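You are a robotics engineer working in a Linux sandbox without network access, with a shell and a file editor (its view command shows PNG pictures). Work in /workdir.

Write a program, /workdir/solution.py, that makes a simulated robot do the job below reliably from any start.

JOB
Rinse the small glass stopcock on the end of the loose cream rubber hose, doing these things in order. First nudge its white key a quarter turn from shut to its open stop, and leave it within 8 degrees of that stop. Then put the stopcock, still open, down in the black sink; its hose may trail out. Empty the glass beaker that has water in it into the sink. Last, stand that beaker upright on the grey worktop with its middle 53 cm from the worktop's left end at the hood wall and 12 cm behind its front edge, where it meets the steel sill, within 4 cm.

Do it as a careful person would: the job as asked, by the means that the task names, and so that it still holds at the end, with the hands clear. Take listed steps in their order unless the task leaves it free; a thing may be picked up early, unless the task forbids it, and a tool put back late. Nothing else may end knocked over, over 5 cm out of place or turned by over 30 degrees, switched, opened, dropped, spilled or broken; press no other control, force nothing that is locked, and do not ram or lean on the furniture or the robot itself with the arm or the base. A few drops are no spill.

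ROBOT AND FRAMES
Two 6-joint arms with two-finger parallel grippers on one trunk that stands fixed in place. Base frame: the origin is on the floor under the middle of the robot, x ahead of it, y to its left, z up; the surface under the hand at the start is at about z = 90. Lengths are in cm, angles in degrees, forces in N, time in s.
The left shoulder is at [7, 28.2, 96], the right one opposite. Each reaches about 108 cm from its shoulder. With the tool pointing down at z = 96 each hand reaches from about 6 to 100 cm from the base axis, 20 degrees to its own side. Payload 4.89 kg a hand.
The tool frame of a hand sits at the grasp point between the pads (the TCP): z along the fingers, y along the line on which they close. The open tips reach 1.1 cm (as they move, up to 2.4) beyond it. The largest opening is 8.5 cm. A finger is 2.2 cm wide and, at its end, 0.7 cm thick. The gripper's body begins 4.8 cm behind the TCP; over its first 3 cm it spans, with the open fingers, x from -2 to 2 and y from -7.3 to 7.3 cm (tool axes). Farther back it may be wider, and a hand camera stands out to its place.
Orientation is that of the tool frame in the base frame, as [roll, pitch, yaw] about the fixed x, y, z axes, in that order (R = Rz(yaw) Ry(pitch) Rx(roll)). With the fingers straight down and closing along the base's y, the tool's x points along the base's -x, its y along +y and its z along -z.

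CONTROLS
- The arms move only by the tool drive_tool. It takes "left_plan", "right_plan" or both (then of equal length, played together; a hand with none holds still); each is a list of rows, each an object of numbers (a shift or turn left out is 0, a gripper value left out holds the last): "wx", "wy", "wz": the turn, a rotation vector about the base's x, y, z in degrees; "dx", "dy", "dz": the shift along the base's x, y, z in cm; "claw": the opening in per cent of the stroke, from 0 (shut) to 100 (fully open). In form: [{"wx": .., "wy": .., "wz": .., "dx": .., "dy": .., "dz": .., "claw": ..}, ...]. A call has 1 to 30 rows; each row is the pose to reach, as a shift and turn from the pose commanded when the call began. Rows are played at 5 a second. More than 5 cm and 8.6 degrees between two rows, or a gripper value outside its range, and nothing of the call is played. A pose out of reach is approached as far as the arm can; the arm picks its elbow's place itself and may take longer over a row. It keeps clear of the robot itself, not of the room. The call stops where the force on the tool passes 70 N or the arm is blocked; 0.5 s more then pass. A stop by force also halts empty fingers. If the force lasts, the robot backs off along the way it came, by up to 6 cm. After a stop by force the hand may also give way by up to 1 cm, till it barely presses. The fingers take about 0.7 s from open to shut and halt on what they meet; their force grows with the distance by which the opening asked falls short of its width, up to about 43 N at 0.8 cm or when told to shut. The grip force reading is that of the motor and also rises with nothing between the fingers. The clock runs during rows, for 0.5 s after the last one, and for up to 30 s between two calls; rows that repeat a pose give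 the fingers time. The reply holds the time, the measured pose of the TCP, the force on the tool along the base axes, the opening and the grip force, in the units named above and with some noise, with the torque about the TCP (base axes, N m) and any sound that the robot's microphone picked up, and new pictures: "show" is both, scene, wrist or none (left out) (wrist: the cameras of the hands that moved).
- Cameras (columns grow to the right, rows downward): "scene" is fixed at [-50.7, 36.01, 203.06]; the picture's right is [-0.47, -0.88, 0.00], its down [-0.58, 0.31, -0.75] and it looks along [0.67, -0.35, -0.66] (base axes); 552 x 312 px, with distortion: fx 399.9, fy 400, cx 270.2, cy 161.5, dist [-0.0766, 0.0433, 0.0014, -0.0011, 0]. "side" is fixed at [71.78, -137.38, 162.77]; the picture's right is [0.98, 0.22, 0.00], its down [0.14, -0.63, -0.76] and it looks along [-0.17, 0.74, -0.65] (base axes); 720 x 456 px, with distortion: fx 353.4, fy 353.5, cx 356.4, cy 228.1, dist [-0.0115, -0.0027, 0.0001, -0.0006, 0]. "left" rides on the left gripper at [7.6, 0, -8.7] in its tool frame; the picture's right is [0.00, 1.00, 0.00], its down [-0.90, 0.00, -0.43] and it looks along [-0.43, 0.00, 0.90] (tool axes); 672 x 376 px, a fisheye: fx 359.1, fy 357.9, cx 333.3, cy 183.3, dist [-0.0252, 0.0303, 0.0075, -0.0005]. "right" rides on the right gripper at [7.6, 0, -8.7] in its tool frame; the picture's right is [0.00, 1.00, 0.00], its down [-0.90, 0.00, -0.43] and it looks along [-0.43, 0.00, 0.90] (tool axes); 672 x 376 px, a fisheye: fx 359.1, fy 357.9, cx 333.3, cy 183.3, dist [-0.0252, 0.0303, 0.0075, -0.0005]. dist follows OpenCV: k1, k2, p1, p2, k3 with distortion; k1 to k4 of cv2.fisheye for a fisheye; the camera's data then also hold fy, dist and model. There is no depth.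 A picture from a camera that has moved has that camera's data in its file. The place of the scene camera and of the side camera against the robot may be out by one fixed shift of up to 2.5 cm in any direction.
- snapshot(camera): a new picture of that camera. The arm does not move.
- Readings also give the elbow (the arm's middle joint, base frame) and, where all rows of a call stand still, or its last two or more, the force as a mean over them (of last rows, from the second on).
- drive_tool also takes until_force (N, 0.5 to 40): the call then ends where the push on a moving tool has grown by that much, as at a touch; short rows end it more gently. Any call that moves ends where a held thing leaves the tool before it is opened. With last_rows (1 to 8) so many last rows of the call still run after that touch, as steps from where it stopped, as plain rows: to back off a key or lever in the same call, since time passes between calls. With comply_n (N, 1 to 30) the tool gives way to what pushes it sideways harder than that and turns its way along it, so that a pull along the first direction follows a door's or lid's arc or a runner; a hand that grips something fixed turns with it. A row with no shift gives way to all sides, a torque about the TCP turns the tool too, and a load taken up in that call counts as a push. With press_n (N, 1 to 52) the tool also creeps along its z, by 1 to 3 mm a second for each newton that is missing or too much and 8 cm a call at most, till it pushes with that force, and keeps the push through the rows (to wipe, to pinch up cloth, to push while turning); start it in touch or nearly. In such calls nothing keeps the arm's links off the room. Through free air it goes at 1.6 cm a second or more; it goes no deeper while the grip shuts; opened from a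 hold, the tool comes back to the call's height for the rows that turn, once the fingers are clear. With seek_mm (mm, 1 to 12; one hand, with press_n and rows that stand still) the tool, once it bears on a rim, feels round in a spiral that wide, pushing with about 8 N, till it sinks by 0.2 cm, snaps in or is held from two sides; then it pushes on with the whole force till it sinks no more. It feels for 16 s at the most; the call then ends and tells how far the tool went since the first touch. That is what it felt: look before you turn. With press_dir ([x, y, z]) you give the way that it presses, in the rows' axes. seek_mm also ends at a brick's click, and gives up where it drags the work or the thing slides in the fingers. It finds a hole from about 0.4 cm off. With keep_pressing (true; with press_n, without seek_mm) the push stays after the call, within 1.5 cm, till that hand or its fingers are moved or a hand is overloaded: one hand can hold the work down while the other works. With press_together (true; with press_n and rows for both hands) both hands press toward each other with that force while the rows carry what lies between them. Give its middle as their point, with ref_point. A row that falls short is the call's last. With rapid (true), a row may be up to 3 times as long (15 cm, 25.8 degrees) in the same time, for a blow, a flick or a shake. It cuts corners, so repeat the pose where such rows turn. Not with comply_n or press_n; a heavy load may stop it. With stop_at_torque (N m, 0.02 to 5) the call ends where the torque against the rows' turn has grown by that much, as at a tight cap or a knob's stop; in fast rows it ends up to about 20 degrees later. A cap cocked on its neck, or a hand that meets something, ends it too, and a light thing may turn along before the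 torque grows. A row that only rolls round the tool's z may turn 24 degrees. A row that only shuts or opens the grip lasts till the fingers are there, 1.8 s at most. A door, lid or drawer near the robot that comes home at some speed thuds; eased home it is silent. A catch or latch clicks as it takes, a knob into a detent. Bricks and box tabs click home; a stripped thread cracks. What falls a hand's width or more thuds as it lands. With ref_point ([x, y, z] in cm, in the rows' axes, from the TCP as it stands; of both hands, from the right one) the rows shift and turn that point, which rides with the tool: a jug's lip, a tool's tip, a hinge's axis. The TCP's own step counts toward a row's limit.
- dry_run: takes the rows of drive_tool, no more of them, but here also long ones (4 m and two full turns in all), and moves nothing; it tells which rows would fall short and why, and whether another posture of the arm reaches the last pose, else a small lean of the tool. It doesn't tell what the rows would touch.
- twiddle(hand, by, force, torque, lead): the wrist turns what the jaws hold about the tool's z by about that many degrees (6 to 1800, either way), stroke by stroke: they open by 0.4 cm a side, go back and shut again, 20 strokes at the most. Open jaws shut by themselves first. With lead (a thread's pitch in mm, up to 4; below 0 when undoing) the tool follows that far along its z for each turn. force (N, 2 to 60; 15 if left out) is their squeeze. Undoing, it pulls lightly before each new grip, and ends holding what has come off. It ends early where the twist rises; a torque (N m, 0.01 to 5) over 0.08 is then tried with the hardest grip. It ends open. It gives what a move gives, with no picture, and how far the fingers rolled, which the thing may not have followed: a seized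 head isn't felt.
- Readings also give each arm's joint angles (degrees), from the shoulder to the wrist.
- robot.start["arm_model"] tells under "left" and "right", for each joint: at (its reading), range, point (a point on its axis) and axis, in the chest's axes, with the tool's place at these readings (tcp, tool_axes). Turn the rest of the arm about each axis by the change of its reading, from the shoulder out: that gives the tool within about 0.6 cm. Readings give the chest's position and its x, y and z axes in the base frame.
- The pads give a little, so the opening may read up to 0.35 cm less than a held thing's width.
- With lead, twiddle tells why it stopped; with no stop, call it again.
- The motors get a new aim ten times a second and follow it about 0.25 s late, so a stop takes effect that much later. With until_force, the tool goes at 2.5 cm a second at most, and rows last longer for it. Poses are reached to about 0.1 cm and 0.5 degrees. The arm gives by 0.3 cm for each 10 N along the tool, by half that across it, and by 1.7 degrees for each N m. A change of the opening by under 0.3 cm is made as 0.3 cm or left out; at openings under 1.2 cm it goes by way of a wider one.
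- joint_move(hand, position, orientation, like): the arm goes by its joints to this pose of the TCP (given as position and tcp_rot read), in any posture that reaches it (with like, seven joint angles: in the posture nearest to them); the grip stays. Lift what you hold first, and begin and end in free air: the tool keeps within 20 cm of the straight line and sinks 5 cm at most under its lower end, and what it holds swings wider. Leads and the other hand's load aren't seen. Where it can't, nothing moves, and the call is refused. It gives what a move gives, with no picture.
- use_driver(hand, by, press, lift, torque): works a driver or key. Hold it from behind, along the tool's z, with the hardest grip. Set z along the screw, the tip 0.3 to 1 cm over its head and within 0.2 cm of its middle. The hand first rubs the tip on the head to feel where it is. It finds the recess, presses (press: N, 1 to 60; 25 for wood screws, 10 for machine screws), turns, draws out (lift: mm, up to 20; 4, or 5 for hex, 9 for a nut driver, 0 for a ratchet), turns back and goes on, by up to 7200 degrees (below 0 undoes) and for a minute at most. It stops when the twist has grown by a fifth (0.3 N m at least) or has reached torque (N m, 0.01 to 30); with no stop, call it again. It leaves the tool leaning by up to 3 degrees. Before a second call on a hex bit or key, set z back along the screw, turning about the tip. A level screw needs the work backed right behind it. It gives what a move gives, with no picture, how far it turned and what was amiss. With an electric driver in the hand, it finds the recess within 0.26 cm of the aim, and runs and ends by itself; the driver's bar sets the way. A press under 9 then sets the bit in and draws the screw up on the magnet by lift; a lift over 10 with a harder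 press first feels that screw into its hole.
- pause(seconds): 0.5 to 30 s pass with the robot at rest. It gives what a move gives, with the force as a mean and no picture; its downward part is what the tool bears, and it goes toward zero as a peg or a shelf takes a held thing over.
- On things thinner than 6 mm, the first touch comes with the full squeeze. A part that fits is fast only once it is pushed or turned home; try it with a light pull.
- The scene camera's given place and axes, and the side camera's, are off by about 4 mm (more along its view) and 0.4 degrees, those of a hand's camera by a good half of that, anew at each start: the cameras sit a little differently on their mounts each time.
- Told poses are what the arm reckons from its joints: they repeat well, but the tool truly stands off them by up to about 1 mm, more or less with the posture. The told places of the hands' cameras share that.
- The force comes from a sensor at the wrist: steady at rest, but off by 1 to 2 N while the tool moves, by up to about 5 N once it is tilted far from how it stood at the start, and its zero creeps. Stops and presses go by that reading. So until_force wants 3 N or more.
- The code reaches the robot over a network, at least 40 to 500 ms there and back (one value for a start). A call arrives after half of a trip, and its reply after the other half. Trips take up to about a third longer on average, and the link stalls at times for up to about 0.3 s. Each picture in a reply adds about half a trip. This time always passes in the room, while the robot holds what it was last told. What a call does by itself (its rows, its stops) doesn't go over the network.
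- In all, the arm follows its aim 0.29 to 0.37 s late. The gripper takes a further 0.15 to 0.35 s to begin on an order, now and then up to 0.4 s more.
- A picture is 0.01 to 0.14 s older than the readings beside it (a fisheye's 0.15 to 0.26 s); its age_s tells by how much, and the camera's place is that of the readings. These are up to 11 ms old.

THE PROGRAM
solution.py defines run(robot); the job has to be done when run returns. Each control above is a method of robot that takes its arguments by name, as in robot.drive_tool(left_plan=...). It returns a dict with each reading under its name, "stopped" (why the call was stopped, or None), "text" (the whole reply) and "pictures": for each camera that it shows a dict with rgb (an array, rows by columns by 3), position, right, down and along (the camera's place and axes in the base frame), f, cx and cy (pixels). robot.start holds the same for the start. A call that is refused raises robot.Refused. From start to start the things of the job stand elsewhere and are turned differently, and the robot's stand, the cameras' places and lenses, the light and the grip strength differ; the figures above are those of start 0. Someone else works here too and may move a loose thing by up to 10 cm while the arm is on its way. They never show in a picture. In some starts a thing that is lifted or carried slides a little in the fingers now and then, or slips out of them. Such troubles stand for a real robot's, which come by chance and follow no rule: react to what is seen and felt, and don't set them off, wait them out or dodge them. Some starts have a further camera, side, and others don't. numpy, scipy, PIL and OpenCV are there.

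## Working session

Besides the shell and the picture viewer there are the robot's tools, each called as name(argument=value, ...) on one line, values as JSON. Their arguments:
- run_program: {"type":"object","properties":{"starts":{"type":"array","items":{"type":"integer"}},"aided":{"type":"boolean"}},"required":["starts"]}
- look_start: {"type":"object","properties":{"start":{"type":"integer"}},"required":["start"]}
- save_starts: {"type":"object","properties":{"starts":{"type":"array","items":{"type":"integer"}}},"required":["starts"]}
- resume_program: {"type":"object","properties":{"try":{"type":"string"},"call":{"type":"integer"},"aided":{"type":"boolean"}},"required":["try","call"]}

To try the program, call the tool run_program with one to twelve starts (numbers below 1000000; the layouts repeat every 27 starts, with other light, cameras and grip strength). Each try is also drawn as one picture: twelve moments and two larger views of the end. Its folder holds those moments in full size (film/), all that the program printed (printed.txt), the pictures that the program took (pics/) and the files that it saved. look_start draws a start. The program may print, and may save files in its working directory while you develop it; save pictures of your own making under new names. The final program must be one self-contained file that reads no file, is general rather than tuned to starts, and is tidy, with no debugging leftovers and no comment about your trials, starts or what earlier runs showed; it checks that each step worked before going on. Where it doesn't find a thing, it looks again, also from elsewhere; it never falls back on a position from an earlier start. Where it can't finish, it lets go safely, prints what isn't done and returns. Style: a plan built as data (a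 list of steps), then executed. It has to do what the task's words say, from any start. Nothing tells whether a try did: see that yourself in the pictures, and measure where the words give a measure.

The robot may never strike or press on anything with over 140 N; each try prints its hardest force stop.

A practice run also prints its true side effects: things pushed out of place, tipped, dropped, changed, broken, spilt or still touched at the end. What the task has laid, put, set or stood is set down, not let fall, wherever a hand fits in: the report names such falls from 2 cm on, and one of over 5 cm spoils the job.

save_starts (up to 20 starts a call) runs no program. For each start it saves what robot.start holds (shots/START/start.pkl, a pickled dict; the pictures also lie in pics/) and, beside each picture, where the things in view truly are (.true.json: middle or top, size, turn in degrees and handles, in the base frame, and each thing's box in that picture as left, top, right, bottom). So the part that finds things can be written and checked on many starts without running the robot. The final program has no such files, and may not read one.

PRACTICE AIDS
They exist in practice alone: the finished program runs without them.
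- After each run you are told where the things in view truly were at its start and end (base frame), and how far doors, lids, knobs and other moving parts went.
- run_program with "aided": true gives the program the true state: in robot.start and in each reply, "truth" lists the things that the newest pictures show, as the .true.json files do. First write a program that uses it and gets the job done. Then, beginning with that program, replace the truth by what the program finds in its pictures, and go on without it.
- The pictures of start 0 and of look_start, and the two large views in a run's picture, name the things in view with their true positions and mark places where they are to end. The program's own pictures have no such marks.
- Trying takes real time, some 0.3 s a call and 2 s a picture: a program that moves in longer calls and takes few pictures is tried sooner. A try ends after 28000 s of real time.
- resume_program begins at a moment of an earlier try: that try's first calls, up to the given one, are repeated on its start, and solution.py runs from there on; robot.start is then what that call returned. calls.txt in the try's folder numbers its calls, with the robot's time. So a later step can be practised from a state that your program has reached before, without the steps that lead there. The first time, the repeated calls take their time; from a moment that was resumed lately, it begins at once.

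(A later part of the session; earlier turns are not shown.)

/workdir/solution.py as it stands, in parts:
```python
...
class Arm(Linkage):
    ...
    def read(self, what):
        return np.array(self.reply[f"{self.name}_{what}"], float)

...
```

run_program(starts=[369,332,306,307,308,309,311,312,313,314,317,318])

```text
start 369: the program ran to its end; ended at 280 s after 111 calls; force stops 0; side effects: none; picture: runs/022_start369/film.png
truly, at the start (base frame, cm): stopcock key middle [50.4, 4.0, 93.0], turned to 0.0 degrees (shut 0.0, open 90.0); glass stopcock middle [53.7, 3.1, 91.1], turned -15.0 degrees; cup sink top [68.0, 38.0, 75.7], turned -90.0 degrees; tall beaker middle [56.9, 15.7, 95.6], turned 1.0 degrees; cup sink middle [68.0, 38.0, 80.7], turned -90.0 degrees; hood worktop front top [47.5, -50.0, 90.0], turned -90.0 degrees; tube cap middle [70.7, 2.8, 100.3], turned -90.0 degrees; tube cap middle [69.7, 7.1, 100.3], turned -90.0 degrees; spare hose middle [63.0, -17.7, 91.4]; assay tube middle [70.7, 2.8, 95.5], turned -90.0 degrees; stirring rod middle [63.3, 5.0, 90.3], turned -94.0 degrees; assay tube middle [69.7, 7.1, 95.5], turned -90.0 degrees; evaporating basin middle [71.0, -13.0, 91.8], turned -90.0 degrees; small rack middle [72.0, 2.0, 92.6], turned -77.0 degrees; sponge middle [71.0, 20.5, 91.6]; medium beaker middle [68.0, -37.0, 94.8], turned -62.0 degrees
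truly, at the end (base frame, cm): glass stopcock middle [71.0, 41.9, 78.7], turned -124.0 degrees; cup sink top [68.0, 38.0, 75.7], turned -90.0 degrees; tall beaker middle [46.9, -0.4, 95.6], turned 5.0 degrees; cup sink middle [68.0, 38.0, 80.7], turned -90.0 degrees; hood worktop front top [47.5, -50.0, 90.0], turned -90.0 degrees; spare hose middle [51.2, 41.8, 90.6]; tube cap middle [69.7, 7.1, 100.3], turned -90.0 degrees; tube cap middle [70.7, 2.8, 100.3], turned -90.0 degrees; hood light switch middle [25.2, 58.0, 130.1], turned to 11.0 degrees (shut -11.0, open 11.0); hood fan switch middle [25.2, 58.0, 115.1], turned to 11.0 degrees (shut -11.0, open 11.0); stirring rod middle [63.3, 5.0, 90.3], turned -94.0 degrees; assay tube middle [70.7, 2.8, 95.5], turned -90.0 degrees; assay tube middle [69.7, 7.1, 95.5], turned -90.0 degrees; evaporating basin middle [71.0, -13.0, 91.8], turned -90.0 degrees; sponge middle [71.0, 20.5, 91.6]; small rack middle [72.0, 2.0, 92.6], turned -77.0 degrees
truly, parts that move: stopcock key turns from 0 (shut) to 90 (open) degrees: 0 at the start, 0 to 90 on the way, 90 at the end; hood fan switch turns from -11 (shut) to 11 (open) degrees: 11 at the start, 11 to 11 on the way, 11 at the end; battery balance tare key slides from 0 (shut) to 2 (open) mm: -0 at the start, -0 to -0 on the way, -0 at the end; water tap lever turns from 0 (shut) to 80 (open) degrees: 0 at the start, 0 to 0 on the way, 0 at the end; hood light switch turns from -11 (shut) to 11 (open) degrees: 11 at the start, 11 to 11 on the way, 11 at the end
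Done.

start 332: the program ran to its end; ended at 233 s after 105 calls; force stops 0; side effects: none; picture: runs/022_start332/film.png
truly, at the start (base frame, cm): stopcock key middle [54.5, -12.5, 93.0], turned to 0.0 degrees (shut 0.0, open 90.0); glass stopcock middle [57.6, -13.9, 91.1], turned -23.0 degrees; cup sink top [73.0, 33.0, 75.7], turned -90.0 degrees; tall beaker middle [59.0, 8.7, 95.6], turned -38.0 degrees; cup sink middle [73.0, 33.0, 80.7], turned -90.0 degrees; hood worktop front top [52.5, -55.0, 90.0], turned -90.0 degrees; tube cap middle [75.7, -2.2, 100.3], turned -90.0 degrees; spare hose middle [67.9, -35.8, 92.0]; evaporating basin middle [76.0, -18.0, 91.8], turned -90.0 degrees; tube cap middle [74.7, 2.1, 100.3], turned -90.0 degrees; assay tube middle [75.7, -2.2, 95.5], turned -90.0 degrees; stirring rod middle [68.3, 0.0, 90.3], turned -94.0 degrees; assay tube middle [74.7, 2.1, 95.5], turned -90.0 degrees; medium beaker middle [73.0, -42.0, 94.8], turned -62.0 degrees; small rack middle [77.0, -3.0, 92.6], turned -77.0 degrees; sponge middle [76.0, 15.5, 91.6]
truly, at the end (base frame, cm): stopcock key middle [76.1, 38.9, 77.7], turned to 90.0 degrees (shut 0.0, open 90.0); glass stopcock middle [74.1, 36.6, 80.1], turned -143.0 degrees; cup sink top [73.0, 33.0, 75.7], turned -90.0 degrees; tall beaker middle [52.5, -5.0, 95.6], turned -50.0 degrees; cup sink middle [73.0, 33.0, 80.7], turned -90.0 degrees; hood worktop front top [52.5, -55.0, 90.0], turned -90.0 degrees; tube cap middle [75.7, -2.2, 100.3], turned -90.0 degrees; tube cap middle [74.7, 2.1, 100.3], turned -90.0 degrees; hood light switch middle [30.2, 53.0, 130.1], turned to 11.0 degrees (shut -11.0, open 11.0); spare hose middle [53.8,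 41.2, 91.4]; stirring rod middle [68.3, 0.0, 90.3], turned -94.0 degrees; hood fan switch middle [30.2, 53.0, 115.1], turned to 11.0 degrees (shut -11.0, open 11.0); assay tube middle [75.7, -2.2, 95.5], turned -90.0 degrees; evaporating basin middle [76.0, -18.0, 91.8], turned -90.0 degrees; assay tube middle [74.7, 2.1, 95.5], turned -90.0 degrees; sponge middle [76.0, 15.5, 91.6]
truly, parts that move: stopcock key turns from 0 (shut) to 90 (open) degrees: 0 at the start, 0 to 90 on the way, 90 at the end; hood fan switch turns from -11 (shut) to 11 (open) degrees: 11 at the start, 11 to 11 on the way, 11 at the end; battery balance tare key slides from 0 (shut) to 2 (open) mm: -0 at the start, -0 to -0 on the way, -0 at the end; water tap lever turns from 0 (shut) to 80 (open) degrees: 0 at the start, 0 to 0 on the way, 0 at the end; hood light switch turns from -11 (shut) to 11 (open) degrees: 11 at the start, 11 to 11 on the way, 11 at the end
Done.

start 306: the program ran to its end; ended at 191 s after 100 calls; force stops 0; side effects: none; picture: runs/022_start306/film.png
truly, at the start (base frame, cm): stopcock key middle [54.2, -21.7, 93.0], turned to 0.0 degrees (shut 0.0, open 90.0); glass stopcock middle [54.6, -18.3, 91.1], turned 84.0 degrees; cup sink top [68.0, 38.0, 75.7], turned -90.0 degrees; tall beaker middle [50.0, 13.0, 95.6], turned -90.0 degrees; cup sink middle [68.0, 38.0, 80.7], turned -90.0 degrees; hood worktop front top [47.5, -50.0, 90.0], turned -90.0 degrees; spare hose middle [45.3, 0.8, 92.1]; tube cap middle [70.7, 2.8, 100.3], turned -90.0 degrees; stirring rod middle [63.3, 5.0, 90.3], turned -94.0 degrees; assay tube middle [70.7, 2.8, 95.5], turned -90.0 degrees; evaporating basin middle [71.0, -13.0, 91.8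], turned -90.0 degrees; sponge middle [71.0, 20.5, 91.6]; small rack middle [72.0, 2.0, 92.6], turned -77.0 degrees; medium beaker middle [68.0, -37.0, 94.8], turned -62.0 degrees; hood light switch middle [25.2, 58.0, 130.1], turned to 11.0 degrees (shut -11.0, open 11.0); waste beaker middle [85.0, 19.0, 96.3], turned -50.0 degrees
truly, at the end (base frame, cm): glass stopcock middle [74.0, 37.1, 76.9], turned 144.0 degrees; cup sink top [68.0, 38.0, 75.7], turned -90.0 degrees; tall beaker middle [46.6, -0.2, 95.6], turned -85.0 degrees; cup sink middle [68.0, 38.0, 80.7], turned -90.0 degrees; hood worktop front top [47.5, -50.0, 90.0], turned -90.0 degrees; tube cap middle [69.7, 7.1, 100.3], turned -90.0 degrees; tube cap middle [70.7, 2.8, 100.3], turned -90.0 degrees; hood light switch middle [25.2, 58.0, 130.1], turned to 11.0 degrees (shut -11.0, open 11.0); stirring rod middle [63.3, 5.0, 90.3], turned -94.0 degrees; hood fan switch middle [25.2, 58.0, 115.1], turned to 11.0 degrees (shut -11.0, open 11.0); assay tube middle [70.7, 2.8, 95.5], turned -90.0 degrees; evaporating basin middle [71.0, -13.0, 91.8], turned -90.0 degrees; assay tube middle [69.7, 7.1, 95.5], turned -90.0 degrees; sponge middle [71.0, 20.5, 91.6]; small rack middle [72.0, 2.0, 92.6], turned -77.0 degrees; spare hose middle [59.0, 35.6, 83.3]
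truly, parts that move: stopcock key turns from 0 (shut) to 90 (open) degrees: 0 at the start, 0 to 90 on the way, 90 at the end; hood light switch turns from -11 (shut) to 11 (open) degrees: 11 at the start, 11 to 11 on the way, 11 at the end; hood fan switch turns from -11 (shut) to 11 (open) degrees: 11 at the start, 11 to 11 on the way, 11 at the end; battery balance tare key slides from 0 (shut) to 2 (open) mm: -0 at the start, -0 to -0 on the way, -0 at the end; water tap lever turns from 0 (shut) to 80 (open) degrees: 0 at the start, 0 to 0 on the way, 0 at the end
Done.

start 307: the program ran to its end; ended at 219 s after 107 calls; force stops 0; side effects: none; picture: runs/022_start307/film.png
truly, at the start (base frame, cm): stopcock key middle [59.1, 3.4, 93.0], turned to 0.0 degrees (shut 0.0, open 90.0); glass stopcock middle [56.3, 1.5, 91.1], turned -146.0 degrees; cup sink top [68.0, 38.0, 75.7], turned -90.0 degrees; tall beaker middle [54.4, 14.8, 95.6], turned -63.0 degrees; cup sink middle [68.0, 38.0, 80.7], turned -90.0 degrees; hood worktop front top [47.5, -50.0, 90.0], turned -90.0 degrees; spare hose middle [34.0, -10.0, 88.4]; tube cap middle [70.7, 2.8, 100.3], turned -90.0 degrees; hood fan switch middle [25.2, 58.0, 115.1], turned to 11.0 degrees (shut -11.0, open 11.0); tube cap middle [69.7, 7.1, 100.3], turned -90.0 degrees; assay tube middle [70.7, 2.8, 95.5], turned -90.0 degrees; stirring rod middle [63.3, 5.0, 90.3], turned -94.0 degrees; evaporating basin middle [71.0, -13.0, 91.8], turned -90.0 degrees; assay tube middle [69.7, 7.1, 95.5], turned -90.0 degrees; small rack middle [72.0, 2.0, 92.6], turned -77.0 degrees; medium beaker middle [68.0, -37.0, 94.8], turned -62.0 degrees
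truly, at the end (base frame, cm): stopcock key middle [74.2, 36.5, 78.7], turned to 90.0 degrees (shut 0.0, open 90.0); glass stopcock middle [70.5, 37.7, 78.9], turned 162.0 degrees; cup sink top [68.0, 38.0, 75.7], turned -90.0 degrees; tall beaker middle [47.8, -0.2, 95.6], turned -63.0 degrees; cup sink middle [68.0, 38.0, 80.7], turned -90.0 degrees; hood worktop front top [47.5, -50.0, 90.0], turned -90.0 degrees; tube cap middle [70.7, 2.8, 100.3], turned -90.0 degrees; tube cap middle [69.7, 7.1, 100.3], turned -90.0 degrees; hood light switch middle [25.2, 58.0, 130.1], turned to 11.0 degrees (shut -11.0, open 11.0); hood fan switch middle [25.2, 58.0, 115.1], turned to 11.0 degrees (shut -11.0, open 11.0); stirring rod middle [63.3, 5.0, 90.3], turned -94.0 degrees; spare hose middle [50.5, 47.1, 91.2]; assay tube middle [70.7, 2.8, 95.5], turned -90.0 degrees; evaporating basin middle [71.0, -13.0, 91.8], turned -90.0 degrees; assay tube middle [69.7, 7.1, 95.5], turned -90.0 degrees; sponge middle [71.0, 20.5, 91.6]
truly, parts that move: stopcock key turns from 0 (shut) to 90 (open) degrees: 0 at the start, 0 to 90 on the way, 90 at the end; hood fan switch turns from -11 (shut) to 11 (open) degrees: 11 at the start, 11 to 11 on the way, 11 at the end; battery balance tare key slides from 0 (shut) to 2 (open) mm: -0 at the start, -0 to -0 on the way, -0 at the end; water tap lever turns from 0 (shut) to 80 (open) degrees: 0 at the start, 0 to 0 on the way, 0 at the end; hood light switch turns from -11 (shut) to 11 (open) degrees: 11 at the start, 11 to 11 on the way, 11 at the end
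Done.

start 308: the program ran to its end; ended at 214 s after 102 calls; force stops 0; side effects: none; picture: runs/022_start308/film.png
truly, at the start (base frame, cm): stopcock key middle [52.6, -19.9, 93.0], turned to 0.0 degrees (shut 0.0, open 90.0); glass stopcock middle [50.1, -17.7, 91.1], turned 139.0 degrees; cup sink top [73.0, 43.0, 75.7], turned -90.0 degrees; tall beaker middle [58.3, 19.2, 95.6], turned -30.0 degrees; cup sink middle [73.0, 43.0, 80.7], turned -90.0 degrees; hood worktop front top [52.5, -45.0, 90.0], turned -90.0 degrees; tube cap middle [74.7, 12.1, 100.3], turned -90.0 degrees; hood fan switch middle [30.2, 63.0, 115.1], turned to 11.0 degrees (shut -11.0, open 11.0); spare hose middle [33.1, 0.1, 86.9]; sponge middle [76.0, 25.5, 91.6]; hood light switch middle [30.2, 63.0, 130.1], turned to 11.0 degrees (shut -11.0, open 11.0); assay tube middle [74.7, 12.1, 95.5], turned -90.0 degrees; tube cap middle [75.7, 7.8, 100.3], turned -90.0 degrees; stirring rod middle [68.3, 10.0, 90.3], turned -94.0 degrees; assay tube middle [75.7, 7.8, 95.5], turned -90.0 degrees
truly, at the end (base frame, cm): stopcock key middle [84.0, 42.5, 78.8], turned to 90.0 degrees (shut 0.0, open 90.0); glass stopcock middle [80.3, 43.1, 78.1], turned 170.0 degrees; cup sink top [73.0, 43.0, 75.7], turned -90.0 degrees; tall beaker middle [51.6, 5.2, 95.6], turned -31.0 degrees; cup sink middle [73.0, 43.0, 80.7], turned -90.0 degrees; hood worktop front top [52.5, -45.0, 90.0], turned -90.0 degrees; tube cap middle [75.7, 7.8, 100.3], turned -90.0 degrees; tube cap middle [74.7, 12.1, 100.3], turned -90.0 degrees; hood light switch middle [30.2, 63.0, 130.1], turned to 11.0 degrees (shut -11.0, open 11.0); hood fan switch middle [30.2, 63.0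, 115.1], turned to 11.0 degrees (shut -11.0, open 11.0); stirring rod middle [68.3, 10.0, 90.3], turned -94.0 degrees; assay tube middle [75.7, 7.8, 95.5], turned -90.0 degrees; evaporating basin middle [76.0, -8.0, 91.8], turned -90.0 degrees; assay tube middle [74.7, 12.1, 95.5], turned -90.0 degrees; spare hose middle [58.7, 50.8, 89.0]; sponge middle [76.0, 25.5, 91.6]
truly, parts that move: stopcock key turns from 0 (shut) to 90 (open) degrees: 0 at the start, 0 to 90 on the way, 90 at the end; hood fan switch turns from -11 (shut) to 11 (open) degrees: 11 at the start, 11 to 11 on the way, 11 at the end; hood light switch turns from -11 (shut) to 11 (open) degrees: 11 at the start, 11 to 11 on the way, 11 at the end; battery balance tare key slides from 0 (shut) to 2 (open) mm: -0 at the start, -0 to -0 on the way, -0 at the end; top drawer slides from 0 (shut) to 380 (open) mm: 0 at the start, 0 to 0 on the way, 0 at the end; water tap lever turns from 0 (shut) to 80 (open) degrees: 0 at the start, 0 to 0 on the way, 0 at the end
Done.

start 309: the program ran to its end; ended at 246 s after 118 calls; force stops 0; side effects: none; picture: runs/022_start309/film.png
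truly, at the start (base frame, cm): stopcock key middle [45.8, -1.1, 93.0], turned to 0.0 degrees (shut 0.0, open 90.0); glass stopcock middle [44.6, 2.0, 91.1], turned 112.0 degrees; cup sink top [68.0, 38.0, 75.7], turned -90.0 degrees; tall beaker middle [55.0, 13.1, 95.6], turned 23.0 degrees; cup sink middle [68.0, 38.0, 80.7], turned -90.0 degrees; hood worktop front top [47.5, -50.0, 90.0], turned -90.0 degrees; tube cap middle [70.7, 2.8, 100.3], turned -90.0 degrees; tube cap middle [69.7, 7.1, 100.3], turned -90.0 degrees; stirring rod middle [63.3, 5.0, 90.3], turned -94.0 degrees; assay tube middle [70.7, 2.8, 95.5], turned -90.0 degrees; assay tube middle [69.7, 7.1, 95.5], turned -90.0 degrees; small rack middle [72.0, 2.0, 92.6], turned -77.0 degrees; evaporating basin middle [71.0, -13.0, 91.8], turned -90.0 degrees; spare hose middle [28.1, 14.4, 86.2]; sponge middle [71.0, 20.5, 91.6]
truly, at the end (base frame, cm): glass stopcock middle [73.3, 38.2, 76.7], turned 166.0 degrees; cup sink top [68.0, 38.0, 75.7], turned -90.0 degrees; tall beaker middle [47.0, 0.1, 95.6], turned 15.0 degrees; cup sink middle [68.0, 38.0, 80.7], turned -90.0 degrees; hood worktop front top [47.5, -50.0, 90.0], turned -90.0 degrees; tube cap middle [70.7, 2.8, 100.3], turned -90.0 degrees; tube cap middle [69.7, 7.1, 100.3], turned -90.0 degrees; hood light switch middle [25.2, 58.0, 130.1], turned to 11.0 degrees (shut -11.0, open 11.0); hood fan switch middle [25.2, 58.0, 115.1], turned to 11.0 degrees (shut -11.0, open 11.0); stirring rod middle [63.3, 5.0, 90.3], turned -94.0 degrees; spare hose middle [56.0, 35.7, 87.2]; assay tube middle [70.7, 2.8, 95.5], turned -90.0 degrees; evaporating basin middle [71.0, -13.0, 91.8], turned -90.0 degrees; assay tube middle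 [69.7, 7.1, 95.5], turned -90.0 degrees; sponge middle [71.0, 20.5, 91.6]; small rack middle [72.0, 2.0, 92.6], turned -77.0 degrees
truly, parts that move: stopcock key turns from 0 (shut) to 90 (open) degrees: 0 at the start, 0 to 90 on the way, 90 at the end; hood fan switch turns from -11 (shut) to 11 (open) degrees: 11 at the start, 11 to 11 on the way, 11 at the end; battery balance tare key slides from 0 (shut) to 2 (open) mm: -0 at the start, -0 to -0 on the way, -0 at the end; water tap lever turns from 0 (shut) to 80 (open) degrees: 0 at the start, 0 to 0 on the way, 0 at the end; hood light switch turns from -11 (shut) to 11 (open) degrees: 11 at the start, 11 to 11 on the way, 11 at the end
Could not yet put the stopcock down in the sink: stopped in row 6 (left hand): the held thing left the tool; the commanded pose is now the measured one.
Done.

start 311: the program ran to its end; ended at 238 s after 121 calls; force stops 0; side effects: none; picture: runs/022_start311/film.png
truly, at the start (base frame, cm): stopcock key middle [54.0, -25.5, 93.0], turned to 0.0 degrees (shut 0.0, open 90.0); glass stopcock middle [51.7, -23.0, 91.1], turned 133.0 degrees; cup sink top [68.0, 38.0, 75.7], turned -90.0 degrees; tall beaker middle [48.1, 14.7, 95.6], turned -174.0 degrees; cup sink middle [68.0, 38.0, 80.7], turned -90.0 degrees; hood worktop front top [47.5, -50.0, 90.0], turned -90.0 degrees; tube cap middle [70.7, 2.8, 100.3], turned -90.0 degrees; spare hose middle [30.9, -16.6, 87.6]; tube cap middle [69.7, 7.1, 100.3], turned -90.0 degrees; evaporating basin middle [71.0, -13.0, 91.8], turned -90.0 degrees; assay tube middle [70.7, 2.8, 95.5], turned -90.0 degrees; stirring rod middle [63.3, 5.0, 90.3], turned -94.0 degrees; sponge middle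 [71.0, 20.5, 91.6]; assay tube middle [69.7, 7.1, 95.5], turned -90.0 degrees; small rack middle [72.0, 2.0, 92.6], turned -77.0 degrees; medium beaker middle [68.0, -37.0, 94.8], turned -62.0 degrees
truly, at the end (base frame, cm): stopcock key middle [75.1, 32.6, 78.8], turned to 90.0 degrees (shut 0.0, open 90.0); glass stopcock middle [72.3, 35.4, 78.4], turned 135.0 degrees; cup sink top [68.0, 38.0, 75.7], turned -90.0 degrees; tall beaker middle [47.1, -0.9, 95.6], turned -175.0 degrees; cup sink middle [68.0, 38.0, 80.7], turned -90.0 degrees; hood worktop front top [47.5, -50.0, 90.0], turned -90.0 degrees; tube cap middle [69.7, 7.1, 100.3], turned -90.0 degrees; tube cap middle [70.7, 2.8, 100.3], turned -90.0 degrees; hood light switch middle [25.2, 58.0, 130.1], turned to 11.0 degrees (shut -11.0, open 11.0); spare hose middle [52.9, 42.9, 90.3]; stirring rod middle [63.3, 5.0, 90.3], turned -94.0 degrees; hood fan switch middle [25.2, 58.0, 115.1], turned to 11.0 degrees (shut -11.0, open 11.0); assay tube middle [70.7, 2.8, 95.5], turned -90.0 degrees; evaporating basin middle [71.0, -13.0, 91.8], turned -90.0 degrees; assay tube middle [69.7, 7.1, 95.5], turned -90.0 degrees; sponge middle [71.0, 20.5, 91.6]
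truly, parts that move: stopcock key turns from 0 (shut) to 90 (open) degrees: 0 at the start, 0 to 90 on the way, 90 at the end; hood fan switch turns from -11 (shut) to 11 (open) degrees: 11 at the start, 11 to 11 on the way, 11 at the end; battery balance tare key slides from 0 (shut) to 2 (open) mm: -0 at the start, -0 to -0 on the way, -0 at the end; mixer cup slides from 0 (shut) to 4 (open) mm: -0 at the start, -0 to -0 on the way, -0 at the end; water tap lever turns from 0 (shut) to 80 (open) degrees: 0 at the start, 0 to 0 on the way, 0 at the end; hood light switch turns from -11 (shut) to 11 (open) degrees: 11 at the start, 11 to 11 on the way, 11 at the end
Done.

start 312: the program ran to its end; ended at 254 s after 103 calls; force stops 0; side effects: none; picture: runs/022_start312/film.png
truly, at the start (base frame, cm): stopcock key middle [55.9, -15.9, 93.0], turned to 0.0 degrees (shut 0.0, open 90.0); glass stopcock middle [57.2, -19.0, 91.1], turned -67.0 degrees; cup sink top [68.0, 38.0, 75.7], turned -90.0 degrees; tall beaker middle [57.4, 17.5, 95.6], turned 87.0 degrees; cup sink middle [68.0, 38.0, 80.7], turned -90.0 degrees; hood worktop front top [47.5, -50.0, 90.0], turned -90.0 degrees; tube cap middle [70.7, 2.8, 100.3], turned -90.0 degrees; tube cap middle [69.7, 7.1, 100.3], turned -90.0 degrees; stirring rod middle [63.3, 5.0, 90.3], turned -94.0 degrees; assay tube middle [70.7, 2.8, 95.5], turned -90.0 degrees; assay tube middle [69.7, 7.1, 95.5], turned -90.0 degrees; evaporating basin middle [71.0, -13.0, 91.8], turned -90.0 degrees; small rack middle [72.0, 2.0, 92.6], turned -77.0 degrees; sponge middle [71.0, 20.5, 91.6]; medium beaker middle [68.0, -37.0, 94.8], turned -62.0 degrees; waste beaker middle [85.0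, 19.0, 96.3], turned -50.0 degrees
truly, at the end (base frame, cm): glass stopcock middle [72.1, 39.5, 78.9], turned 177.0 degrees; cup sink top [68.0, 38.0, 75.7], turned -90.0 degrees; tall beaker middle [46.4, -0.2, 95.6], turned 95.0 degrees; cup sink middle [68.0, 38.0, 80.7], turned -90.0 degrees; hood worktop front top [47.5, -50.0, 90.0], turned -90.0 degrees; tube cap middle [69.7, 7.1, 100.3], turned -90.0 degrees; tube cap middle [70.7, 2.8, 100.3], turned -90.0 degrees; hood light switch middle [25.2, 58.0, 130.1], turned to 11.0 degrees (shut -11.0, open 11.0); spare hose middle [50.7, 45.4, 91.0]; hood fan switch middle [25.2, 58.0, 115.1], turned to 11.0 degrees (shut -11.0, open 11.0); stirring rod middle [63.3, 5.0, 90.3], turned -94.0 degrees; assay tube middle [70.7, 2.8, 95.5], turned -90.0 degrees; assay tube middle [69.7, 7.1, 95.5], turned -90.0 degrees; evaporating basin middle [71.0, -13.0, 91.8], turned -90.0 degrees; sponge middle [71.0, 20.5, 91.6]; small rack middle [72.0, 2.0, 92.6], turned -77.0 degrees
truly, parts that move: stopcock key turns from 0 (shut) to 90 (open) degrees: 0 at the start, 0 to 90 on the way, 90 at the end; hood fan switch turns from -11 (shut) to 11 (open) degrees: 11 at the start, 11 to 11 on the way, 11 at the end; battery balance tare key slides from 0 (shut) to 2 (open) mm: -0 at the start, -0 to -0 on the way, -0 at the end; water tap lever turns from 0 (shut) to 80 (open) degrees: 0 at the start, 0 to 0 on the way, 0 at the end; hood light switch turns from -11 (shut) to 11 (open) degrees: 11 at the start, 11 to 11 on the way, 11 at the end
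Done.

start 313: the program ran to its end; ended at 221 s after 104 calls; force stops 0; side effects: none; picture: runs/022_start313/film.png
truly, at the start (base frame, cm): stopcock key middle [46.8, 10.6, 93.0], turned to 0.0 degrees (shut 0.0, open 90.0); glass stopcock middle [50.2, 10.8, 91.1], turned 4.0 degrees; cup sink top [68.0, 43.0, 75.7], turned -90.0 degrees; tall beaker middle [49.9, 19.7, 95.6], turned -45.0 degrees; cup sink middle [68.0, 43.0, 80.7], turned -90.0 degrees; hood worktop front top [47.5, -45.0, 90.0], turned -90.0 degrees; hood light switch middle [25.2, 63.0, 130.1], turned to 11.0 degrees (shut -11.0, open 11.0); hood fan switch middle [25.2, 63.0, 115.1], turned to 11.0 degrees (shut -11.0, open 11.0); spare hose middle [61.9, -5.7, 91.6]; tube cap middle [70.7, 7.8, 100.3], turned -90.0 degrees; tube cap middle [69.7, 12.1, 100.3], turned -90.0 degrees; stirring rod middle [63.3, 10.0, 90.3], turned -94.0 degrees; assay tube middle [70.7, 7.8, 95.5], turned -90.0 degrees; assay tube middle [69.7, 12.1, 95.5], turned -90.0 degrees; evaporating basin middle [71.0, -8.0, 91.8], turned -90.0 degrees; small rack middle [72.0, 7.0, 92.6], turned -77.0 degrees
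truly, at the end (base frame, cm): glass stopcock middle [69.4, 47.4, 78.3], turned -117.0 degrees; cup sink top [68.0, 43.0, 75.7], turned -90.0 degrees; tall beaker middle [47.3, 5.4, 95.6], turned -47.0 degrees; cup sink middle [68.0, 43.0, 80.7], turned -90.0 degrees; hood worktop front top [47.5, -45.0, 90.0], turned -90.0 degrees; spare hose middle [51.6, 45.1, 90.3]; tube cap middle [70.7, 7.8, 100.3], turned -90.0 degrees; tube cap middle [69.7, 12.1, 100.3], turned -90.0 degrees; hood light switch middle [25.2, 63.0, 130.1], turned to 11.0 degrees (shut -11.0, open 11.0); hood fan switch middle [25.2, 63.0, 115.1], turned to 11.0 degrees (shut -11.0, open 11.0); stirring rod middle [63.3, 10.0, 90.3], turned -94.0 degrees; assay tube middle [70.7, 7.8, 95.5], turned -90.0 degrees; evaporating basin middle [71.0, -8.0, 91.8], turned -90.0 degrees; assay tube middle [69.7, 12.1, 95.5], turned -90.0 degrees; sponge middle [71.0, 25.5, 91.6]; small rack middle [72.0, 7.0, 92.6], turned -77.0 degrees
truly, parts that move: stopcock key turns from 0 (shut) to 90 (open) degrees: 0 at the start, 0 to 90 on the way, 90 at the end; hood light switch turns from -11 (shut) to 11 (open) degrees: 11 at the start, 11 to 11 on the way, 11 at the end; hood fan switch turns from -11 (shut) to 11 (open) degrees: 11 at the start, 11 to 11 on the way, 11 at the end; battery balance tare key slides from 0 (shut) to 2 (open) mm: -0 at the start, -0 to -0 on the way, -0 at the end; water tap lever turns from 0 (shut) to 80 (open) degrees: 0 at the start, 0 to 0 on the way, 0 at the end
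Done.

start 314: the program ran to its end; ended at 296 s after 151 calls; force stops 0; side effects: none; picture: runs/022_start314/film.png
truly, at the start (base frame, cm): stopcock key middle [41.7, 2.4, 93.0], turned to 0.0 degrees (shut 0.0, open 90.0); glass stopcock middle [38.3, 2.7, 91.1], turned 175.0 degrees; cup sink top [63.0, 38.0, 75.7], turned -90.0 degrees; tall beaker middle [50.3, 16.6, 95.6], turned 21.0 degrees; cup sink middle [63.0, 38.0, 80.7], turned -90.0 degrees; hood worktop front top [42.5, -50.0, 90.0], turned -90.0 degrees; tube cap middle [65.7, 2.8, 100.3], turned -90.0 degrees; tube cap middle [64.7, 7.1, 100.3], turned -90.0 degrees; assay tube middle [65.7, 2.8, 95.5], turned -90.0 degrees; assay tube middle [64.7, 7.1, 95.5], turned -90.0 degrees; stirring rod middle [58.3, 5.0, 90.3], turned -94.0 degrees; small rack middle [67.0, 2.0, 92.6], turned -77.0 degrees; evaporating basin middle [66.0, -13.0, 91.8], turned -90.0 degrees; hood fan switch middle [20.2, 58.0, 115.1], turned to 11.0 degrees (shut -11.0, open 11.0); sponge middle [66.0, 20.5, 91.6]; hood light switch middle [20.2, 58.0, 130.1], turned to 11.0 degrees (shut -11.0, open 11.0)
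truly, at the end (base frame, cm): stopcock key middle [68.0, 35.5, 78.9], turned to 90.0 degrees (shut 0.0, open 90.0); glass stopcock middle [64.9, 37.8, 78.9], turned 158.0 degrees; cup sink top [63.0, 38.0, 75.7], turned -90.0 degrees; tall beaker middle [41.8, -0.8, 95.6], turned 15.0 degrees; cup sink middle [63.0, 38.0, 80.7], turned -90.0 degrees; hood worktop front top [42.5, -50.0, 90.0], turned -90.0 degrees; tube cap middle [65.7, 2.8, 100.3], turned -90.0 degrees; tube cap middle [64.7, 7.1, 100.3], turned -90.0 degrees; hood light switch middle [20.2, 58.0, 130.1], turned to 11.0 degrees (shut -11.0, open 11.0); stirring rod middle [58.3, 5.0, 90.3], turned -94.0 degrees; spare hose middle [44.5, 45.5, 91.0]; hood fan switch middle [20.2, 58.0, 115.1], turned to 11.0 degrees (shut -11.0, open 11.0); evaporating basin middle [66.0, -13.0, 91.8], turned -90.0 degrees; assay tube middle [65.7, 2.8, 95.5], turned -90.0 degrees; assay tube middle [64.7, 7.1, 95.5], turned -90.0 degrees; sponge middle [66.0, 20.5, 91.6]
truly, parts that move: stopcock key turns from 0 (shut) to 90 (open) degrees: 0 at the start, 0 to 90 on the way, 90 at the end; hood fan switch turns from -11 (shut) to 11 (open) degrees: 11 at the start, 11 to 11 on the way, 11 at the end; hood light switch turns from -11 (shut) to 11 (open) degrees: 11 at the start, 11 to 11 on the way, 11 at the end; battery balance tare key slides from 0 (shut) to 2 (open) mm: -0 at the start, -0 to -0 on the way, -0 at the end; mixer cup slides from 0 (shut) to 4 (open) mm: -0 at the start, -0 to -0 on the way, -0 at the end; water tap lever turns from 0 (shut) to 80 (open) degrees: 0 at the start, 0 to 0 on the way, 0 at the end
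Could not yet nudge the key to its open stop: it does not stand at the stop.
Done.

start 317: the program ran to its end; ended at 221 s after 103 calls; force stops 0; side effects: none; picture: runs/022_start317/film.png
truly, at the start (base frame, cm): stopcock key middle [49.9, -15.8, 93.0], turned to 0.0 degrees (shut 0.0, open 90.0); glass stopcock middle [48.1, -12.9, 91.1], turned 121.0 degrees; cup sink top [68.0, 38.0, 75.7], turned -90.0 degrees; tall beaker middle [50.0, 13.0, 95.6], turned -90.0 degrees; cup sink middle [68.0, 38.0, 80.7], turned -90.0 degrees; hood worktop front top [47.5, -50.0, 90.0], turned -90.0 degrees; tube cap middle [70.7, 2.8, 100.3], turned -90.0 degrees; tube cap middle [69.7, 7.1, 100.3], turned -90.0 degrees; stirring rod middle [63.3, 5.0, 90.3], turned -94.0 degrees; assay tube middle [70.7, 2.8, 95.5], turned -90.0 degrees; assay tube middle [69.7, 7.1, 95.5], turned -90.0 degrees; spare hose middle [29.4, -2.6, 87.1]; evaporating basin middle [71.0, -13.0, 91.8], turned -90.0 degrees; small rack middle [72.0, 2.0, 92.6], turned -77.0 degrees; sponge middle [71.0, 20.5, 91.6]; medium beaker middle [68.0, -37.0, 94.8], turned -62.0 degrees
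truly, at the end (base frame, cm): stopcock key middle [78.3, 36.1, 76.8], turned to 90.0 degrees (shut 0.0, open 90.0); glass stopcock middle [74.4, 36.2, 76.7], turned 150.0 degrees; cup sink top [68.0, 38.0, 75.7], turned -90.0 degrees; tall beaker middle [46.8, -0.8, 95.6], turned -85.0 degrees; cup sink middle [68.0, 38.0, 80.7], turned -90.0 degrees; hood worktop front top [47.5, -50.0, 90.0], turned -90.0 degrees; tube cap middle [70.7, 2.8, 100.3], turned -90.0 degrees; tube cap middle [69.7, 7.1, 100.3], turned -90.0 degrees; hood light switch middle [25.2, 58.0, 130.1], turned to 11.0 degrees (shut -11.0, open 11.0); stirring rod middle [63.3, 5.0, 90.3], turned -94.0 degrees; hood fan switch middle [25.2, 58.0, 115.1], turned to 11.0 degrees (shut -11.0, open 11.0); assay tube middle [70.7, 2.8, 95.5], turned -90.0 degrees; evaporating basin middle [71.0, -13.0, 91.8], turned -90.0 degrees; assay tube middle [69.7, 7.1, 95.5], turned -90.0 degrees; spare hose middle [56.5, 39.4, 86.7]; sponge middle [71.0, 20.5, 91.6]
truly, parts that move: stopcock key turns from 0 (shut) to 90 (open) degrees: 0 at the start, 0 to 90 on the way, 90 at the end; hood fan switch turns from -11 (shut) to 11 (open) degrees: 11 at the start, 11 to 11 on the way, 11 at the end; battery balance tare key slides from 0 (shut) to 2 (open) mm: -0 at the start, -0 to -0 on the way, -0 at the end; hood light switch turns from -11 (shut) to 11 (open) degrees: 11 at the start, 11 to 11 on the way, 11 at the end; water tap lever turns from 0 (shut) to 80 (open) degrees: 0 at the start, 0 to 0 on the way, 0 at the end
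Done.

start 318: the program ran to its end; ended at 220 s after 107 calls; force stops 0; side effects: none; picture: runs/022_start318/film.png
truly, at the start (base frame, cm): stopcock key middle [49.0, -13.6, 93.0], turned to 0.0 degrees (shut 0.0, open 90.0); glass stopcock middle [45.9, -12.1, 91.1], turned 155.0 degrees; cup sink top [73.0, 38.0, 75.7], turned -90.0 degrees; tall beaker middle [56.4, 16.4, 95.6], turned 142.0 degrees; cup sink middle [73.0, 38.0, 80.7], turned -90.0 degrees; hood worktop front top [52.5, -50.0, 90.0], turned -90.0 degrees; hood fan switch middle [30.2, 58.0, 115.1], turned to 11.0 degrees (shut -11.0, open 11.0); hood light switch middle [30.2, 58.0, 130.1], turned to 11.0 degrees (shut -11.0, open 11.0); tube cap middle [75.7, 2.8, 100.3], turned -90.0 degrees; tube cap middle [74.7, 7.1, 100.3], turned -90.0 degrees; stirring rod middle [68.3, 5.0, 90.3], turned -94.0 degrees; spare hose middle [24.3, 2.0, 88.9]; assay tube middle [75.7, 2.8, 95.5], turned -90.0 degrees; evaporating basin middle [76.0, -13.0, 91.8], turned -90.0 degrees; assay tube middle [74.7, 7.1, 95.5], turned -90.0 degrees; small rack middle [77.0, 2.0, 92.6], turned -77.0 degrees
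truly, at the end (base frame, cm): stopcock key middle [76.9, 35.5, 78.8], turned to 90.0 degrees (shut 0.0, open 90.0); glass stopcock middle [74.1, 38.2, 78.9], turned 155.0 degrees; cup sink top [73.0, 38.0, 75.7], turned -90.0 degrees; tall beaker middle [51.6, -0.8, 95.6], turned 143.0 degrees; cup sink middle [73.0, 38.0, 80.7], turned -90.0 degrees; hood worktop front top [52.5, -50.0, 90.0], turned -90.0 degrees; hood light switch middle [30.2, 58.0, 130.1], turned to 11.0 degrees (shut -11.0, open 11.0); tube cap middle [75.7, 2.8, 100.3], turned -90.0 degrees; tube cap middle [74.7, 7.1, 100.3], turned -90.0 degrees; hood fan switch middle [30.2, 58.0, 115.1], turned to 11.0 degrees (shut -11.0, open 11.0); spare hose middle [54.0, 45.7, 90.9]; stirring rod middle [68.3, 5.0, 90.3], turned -94.0 degrees; assay tube middle [75.7, 2.8, 95.5], turned -90.0 degrees; evaporating basin middle [76.0, -13.0, 91.8], turned -90.0 degrees; assay tube middle [74.7, 7.1, 95.5], turned -90.0 degrees; sponge middle [76.0, 20.5, 91.6]
truly, parts that move: stopcock key turns from 0 (shut) to 90 (open) degrees: 0 at the start, 0 to 90 on the way, 90 at the end; hood fan switch turns from -11 (shut) to 11 (open) degrees: 11 at the start, 11 to 11 on the way, 11 at the end; hood light switch turns from -11 (shut) to 11 (open) degrees: 11 at the start, 11 to 11 on the way, 11 at the end; water tap lever turns from 0 (shut) to 80 (open) degrees: 0 at the start, 0 to 0 on the way, 0 at the end
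Done.
```

```bash
cd /workdir && cat src/[a-g]_*.py | cmp - solution.py && echo same && wc -l solution.py && python -c "import ast;ast.parse(open('solution.py').read())" && grep -nE "open\(|pickle|imwrite|truth|\.save|np\.load" solution.py; ls -d runs/022*; ls runs/022_start309; for d in runs/022*; do echo "== $d"; tail -n 6 $d/printed.txt; done
```

```text
same
1293 solution.py
runs/022_start306
runs/022_start307
runs/022_start308
runs/022_start309
runs/022_start311
runs/022_start312
runs/022_start313
runs/022_start314
runs/022_start317
runs/022_start318
runs/022_start332
runs/022_start369
calls.txt
film
film.png
pics
printed.txt
solution.py
== runs/022_start306
Done.
== runs/022_start307
Done.
== runs/022_start308
Done.
== runs/022_start309
Could not yet put the stopcock down in the sink: stopped in row 6 (left hand): the held thing left the tool; the commanded pose is now the measured one.
Done.
== runs/022_start311
Done.
== runs/022_start312
Done.
== runs/022_start313
Done.
== runs/022_start314
Could not yet nudge the key to its open stop: it does not stand at the stop.
Done.
== runs/022_start317
Done.
== runs/022_start318
Done.
== runs/022_start332
Done.
== runs/022_start369
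Done.
```

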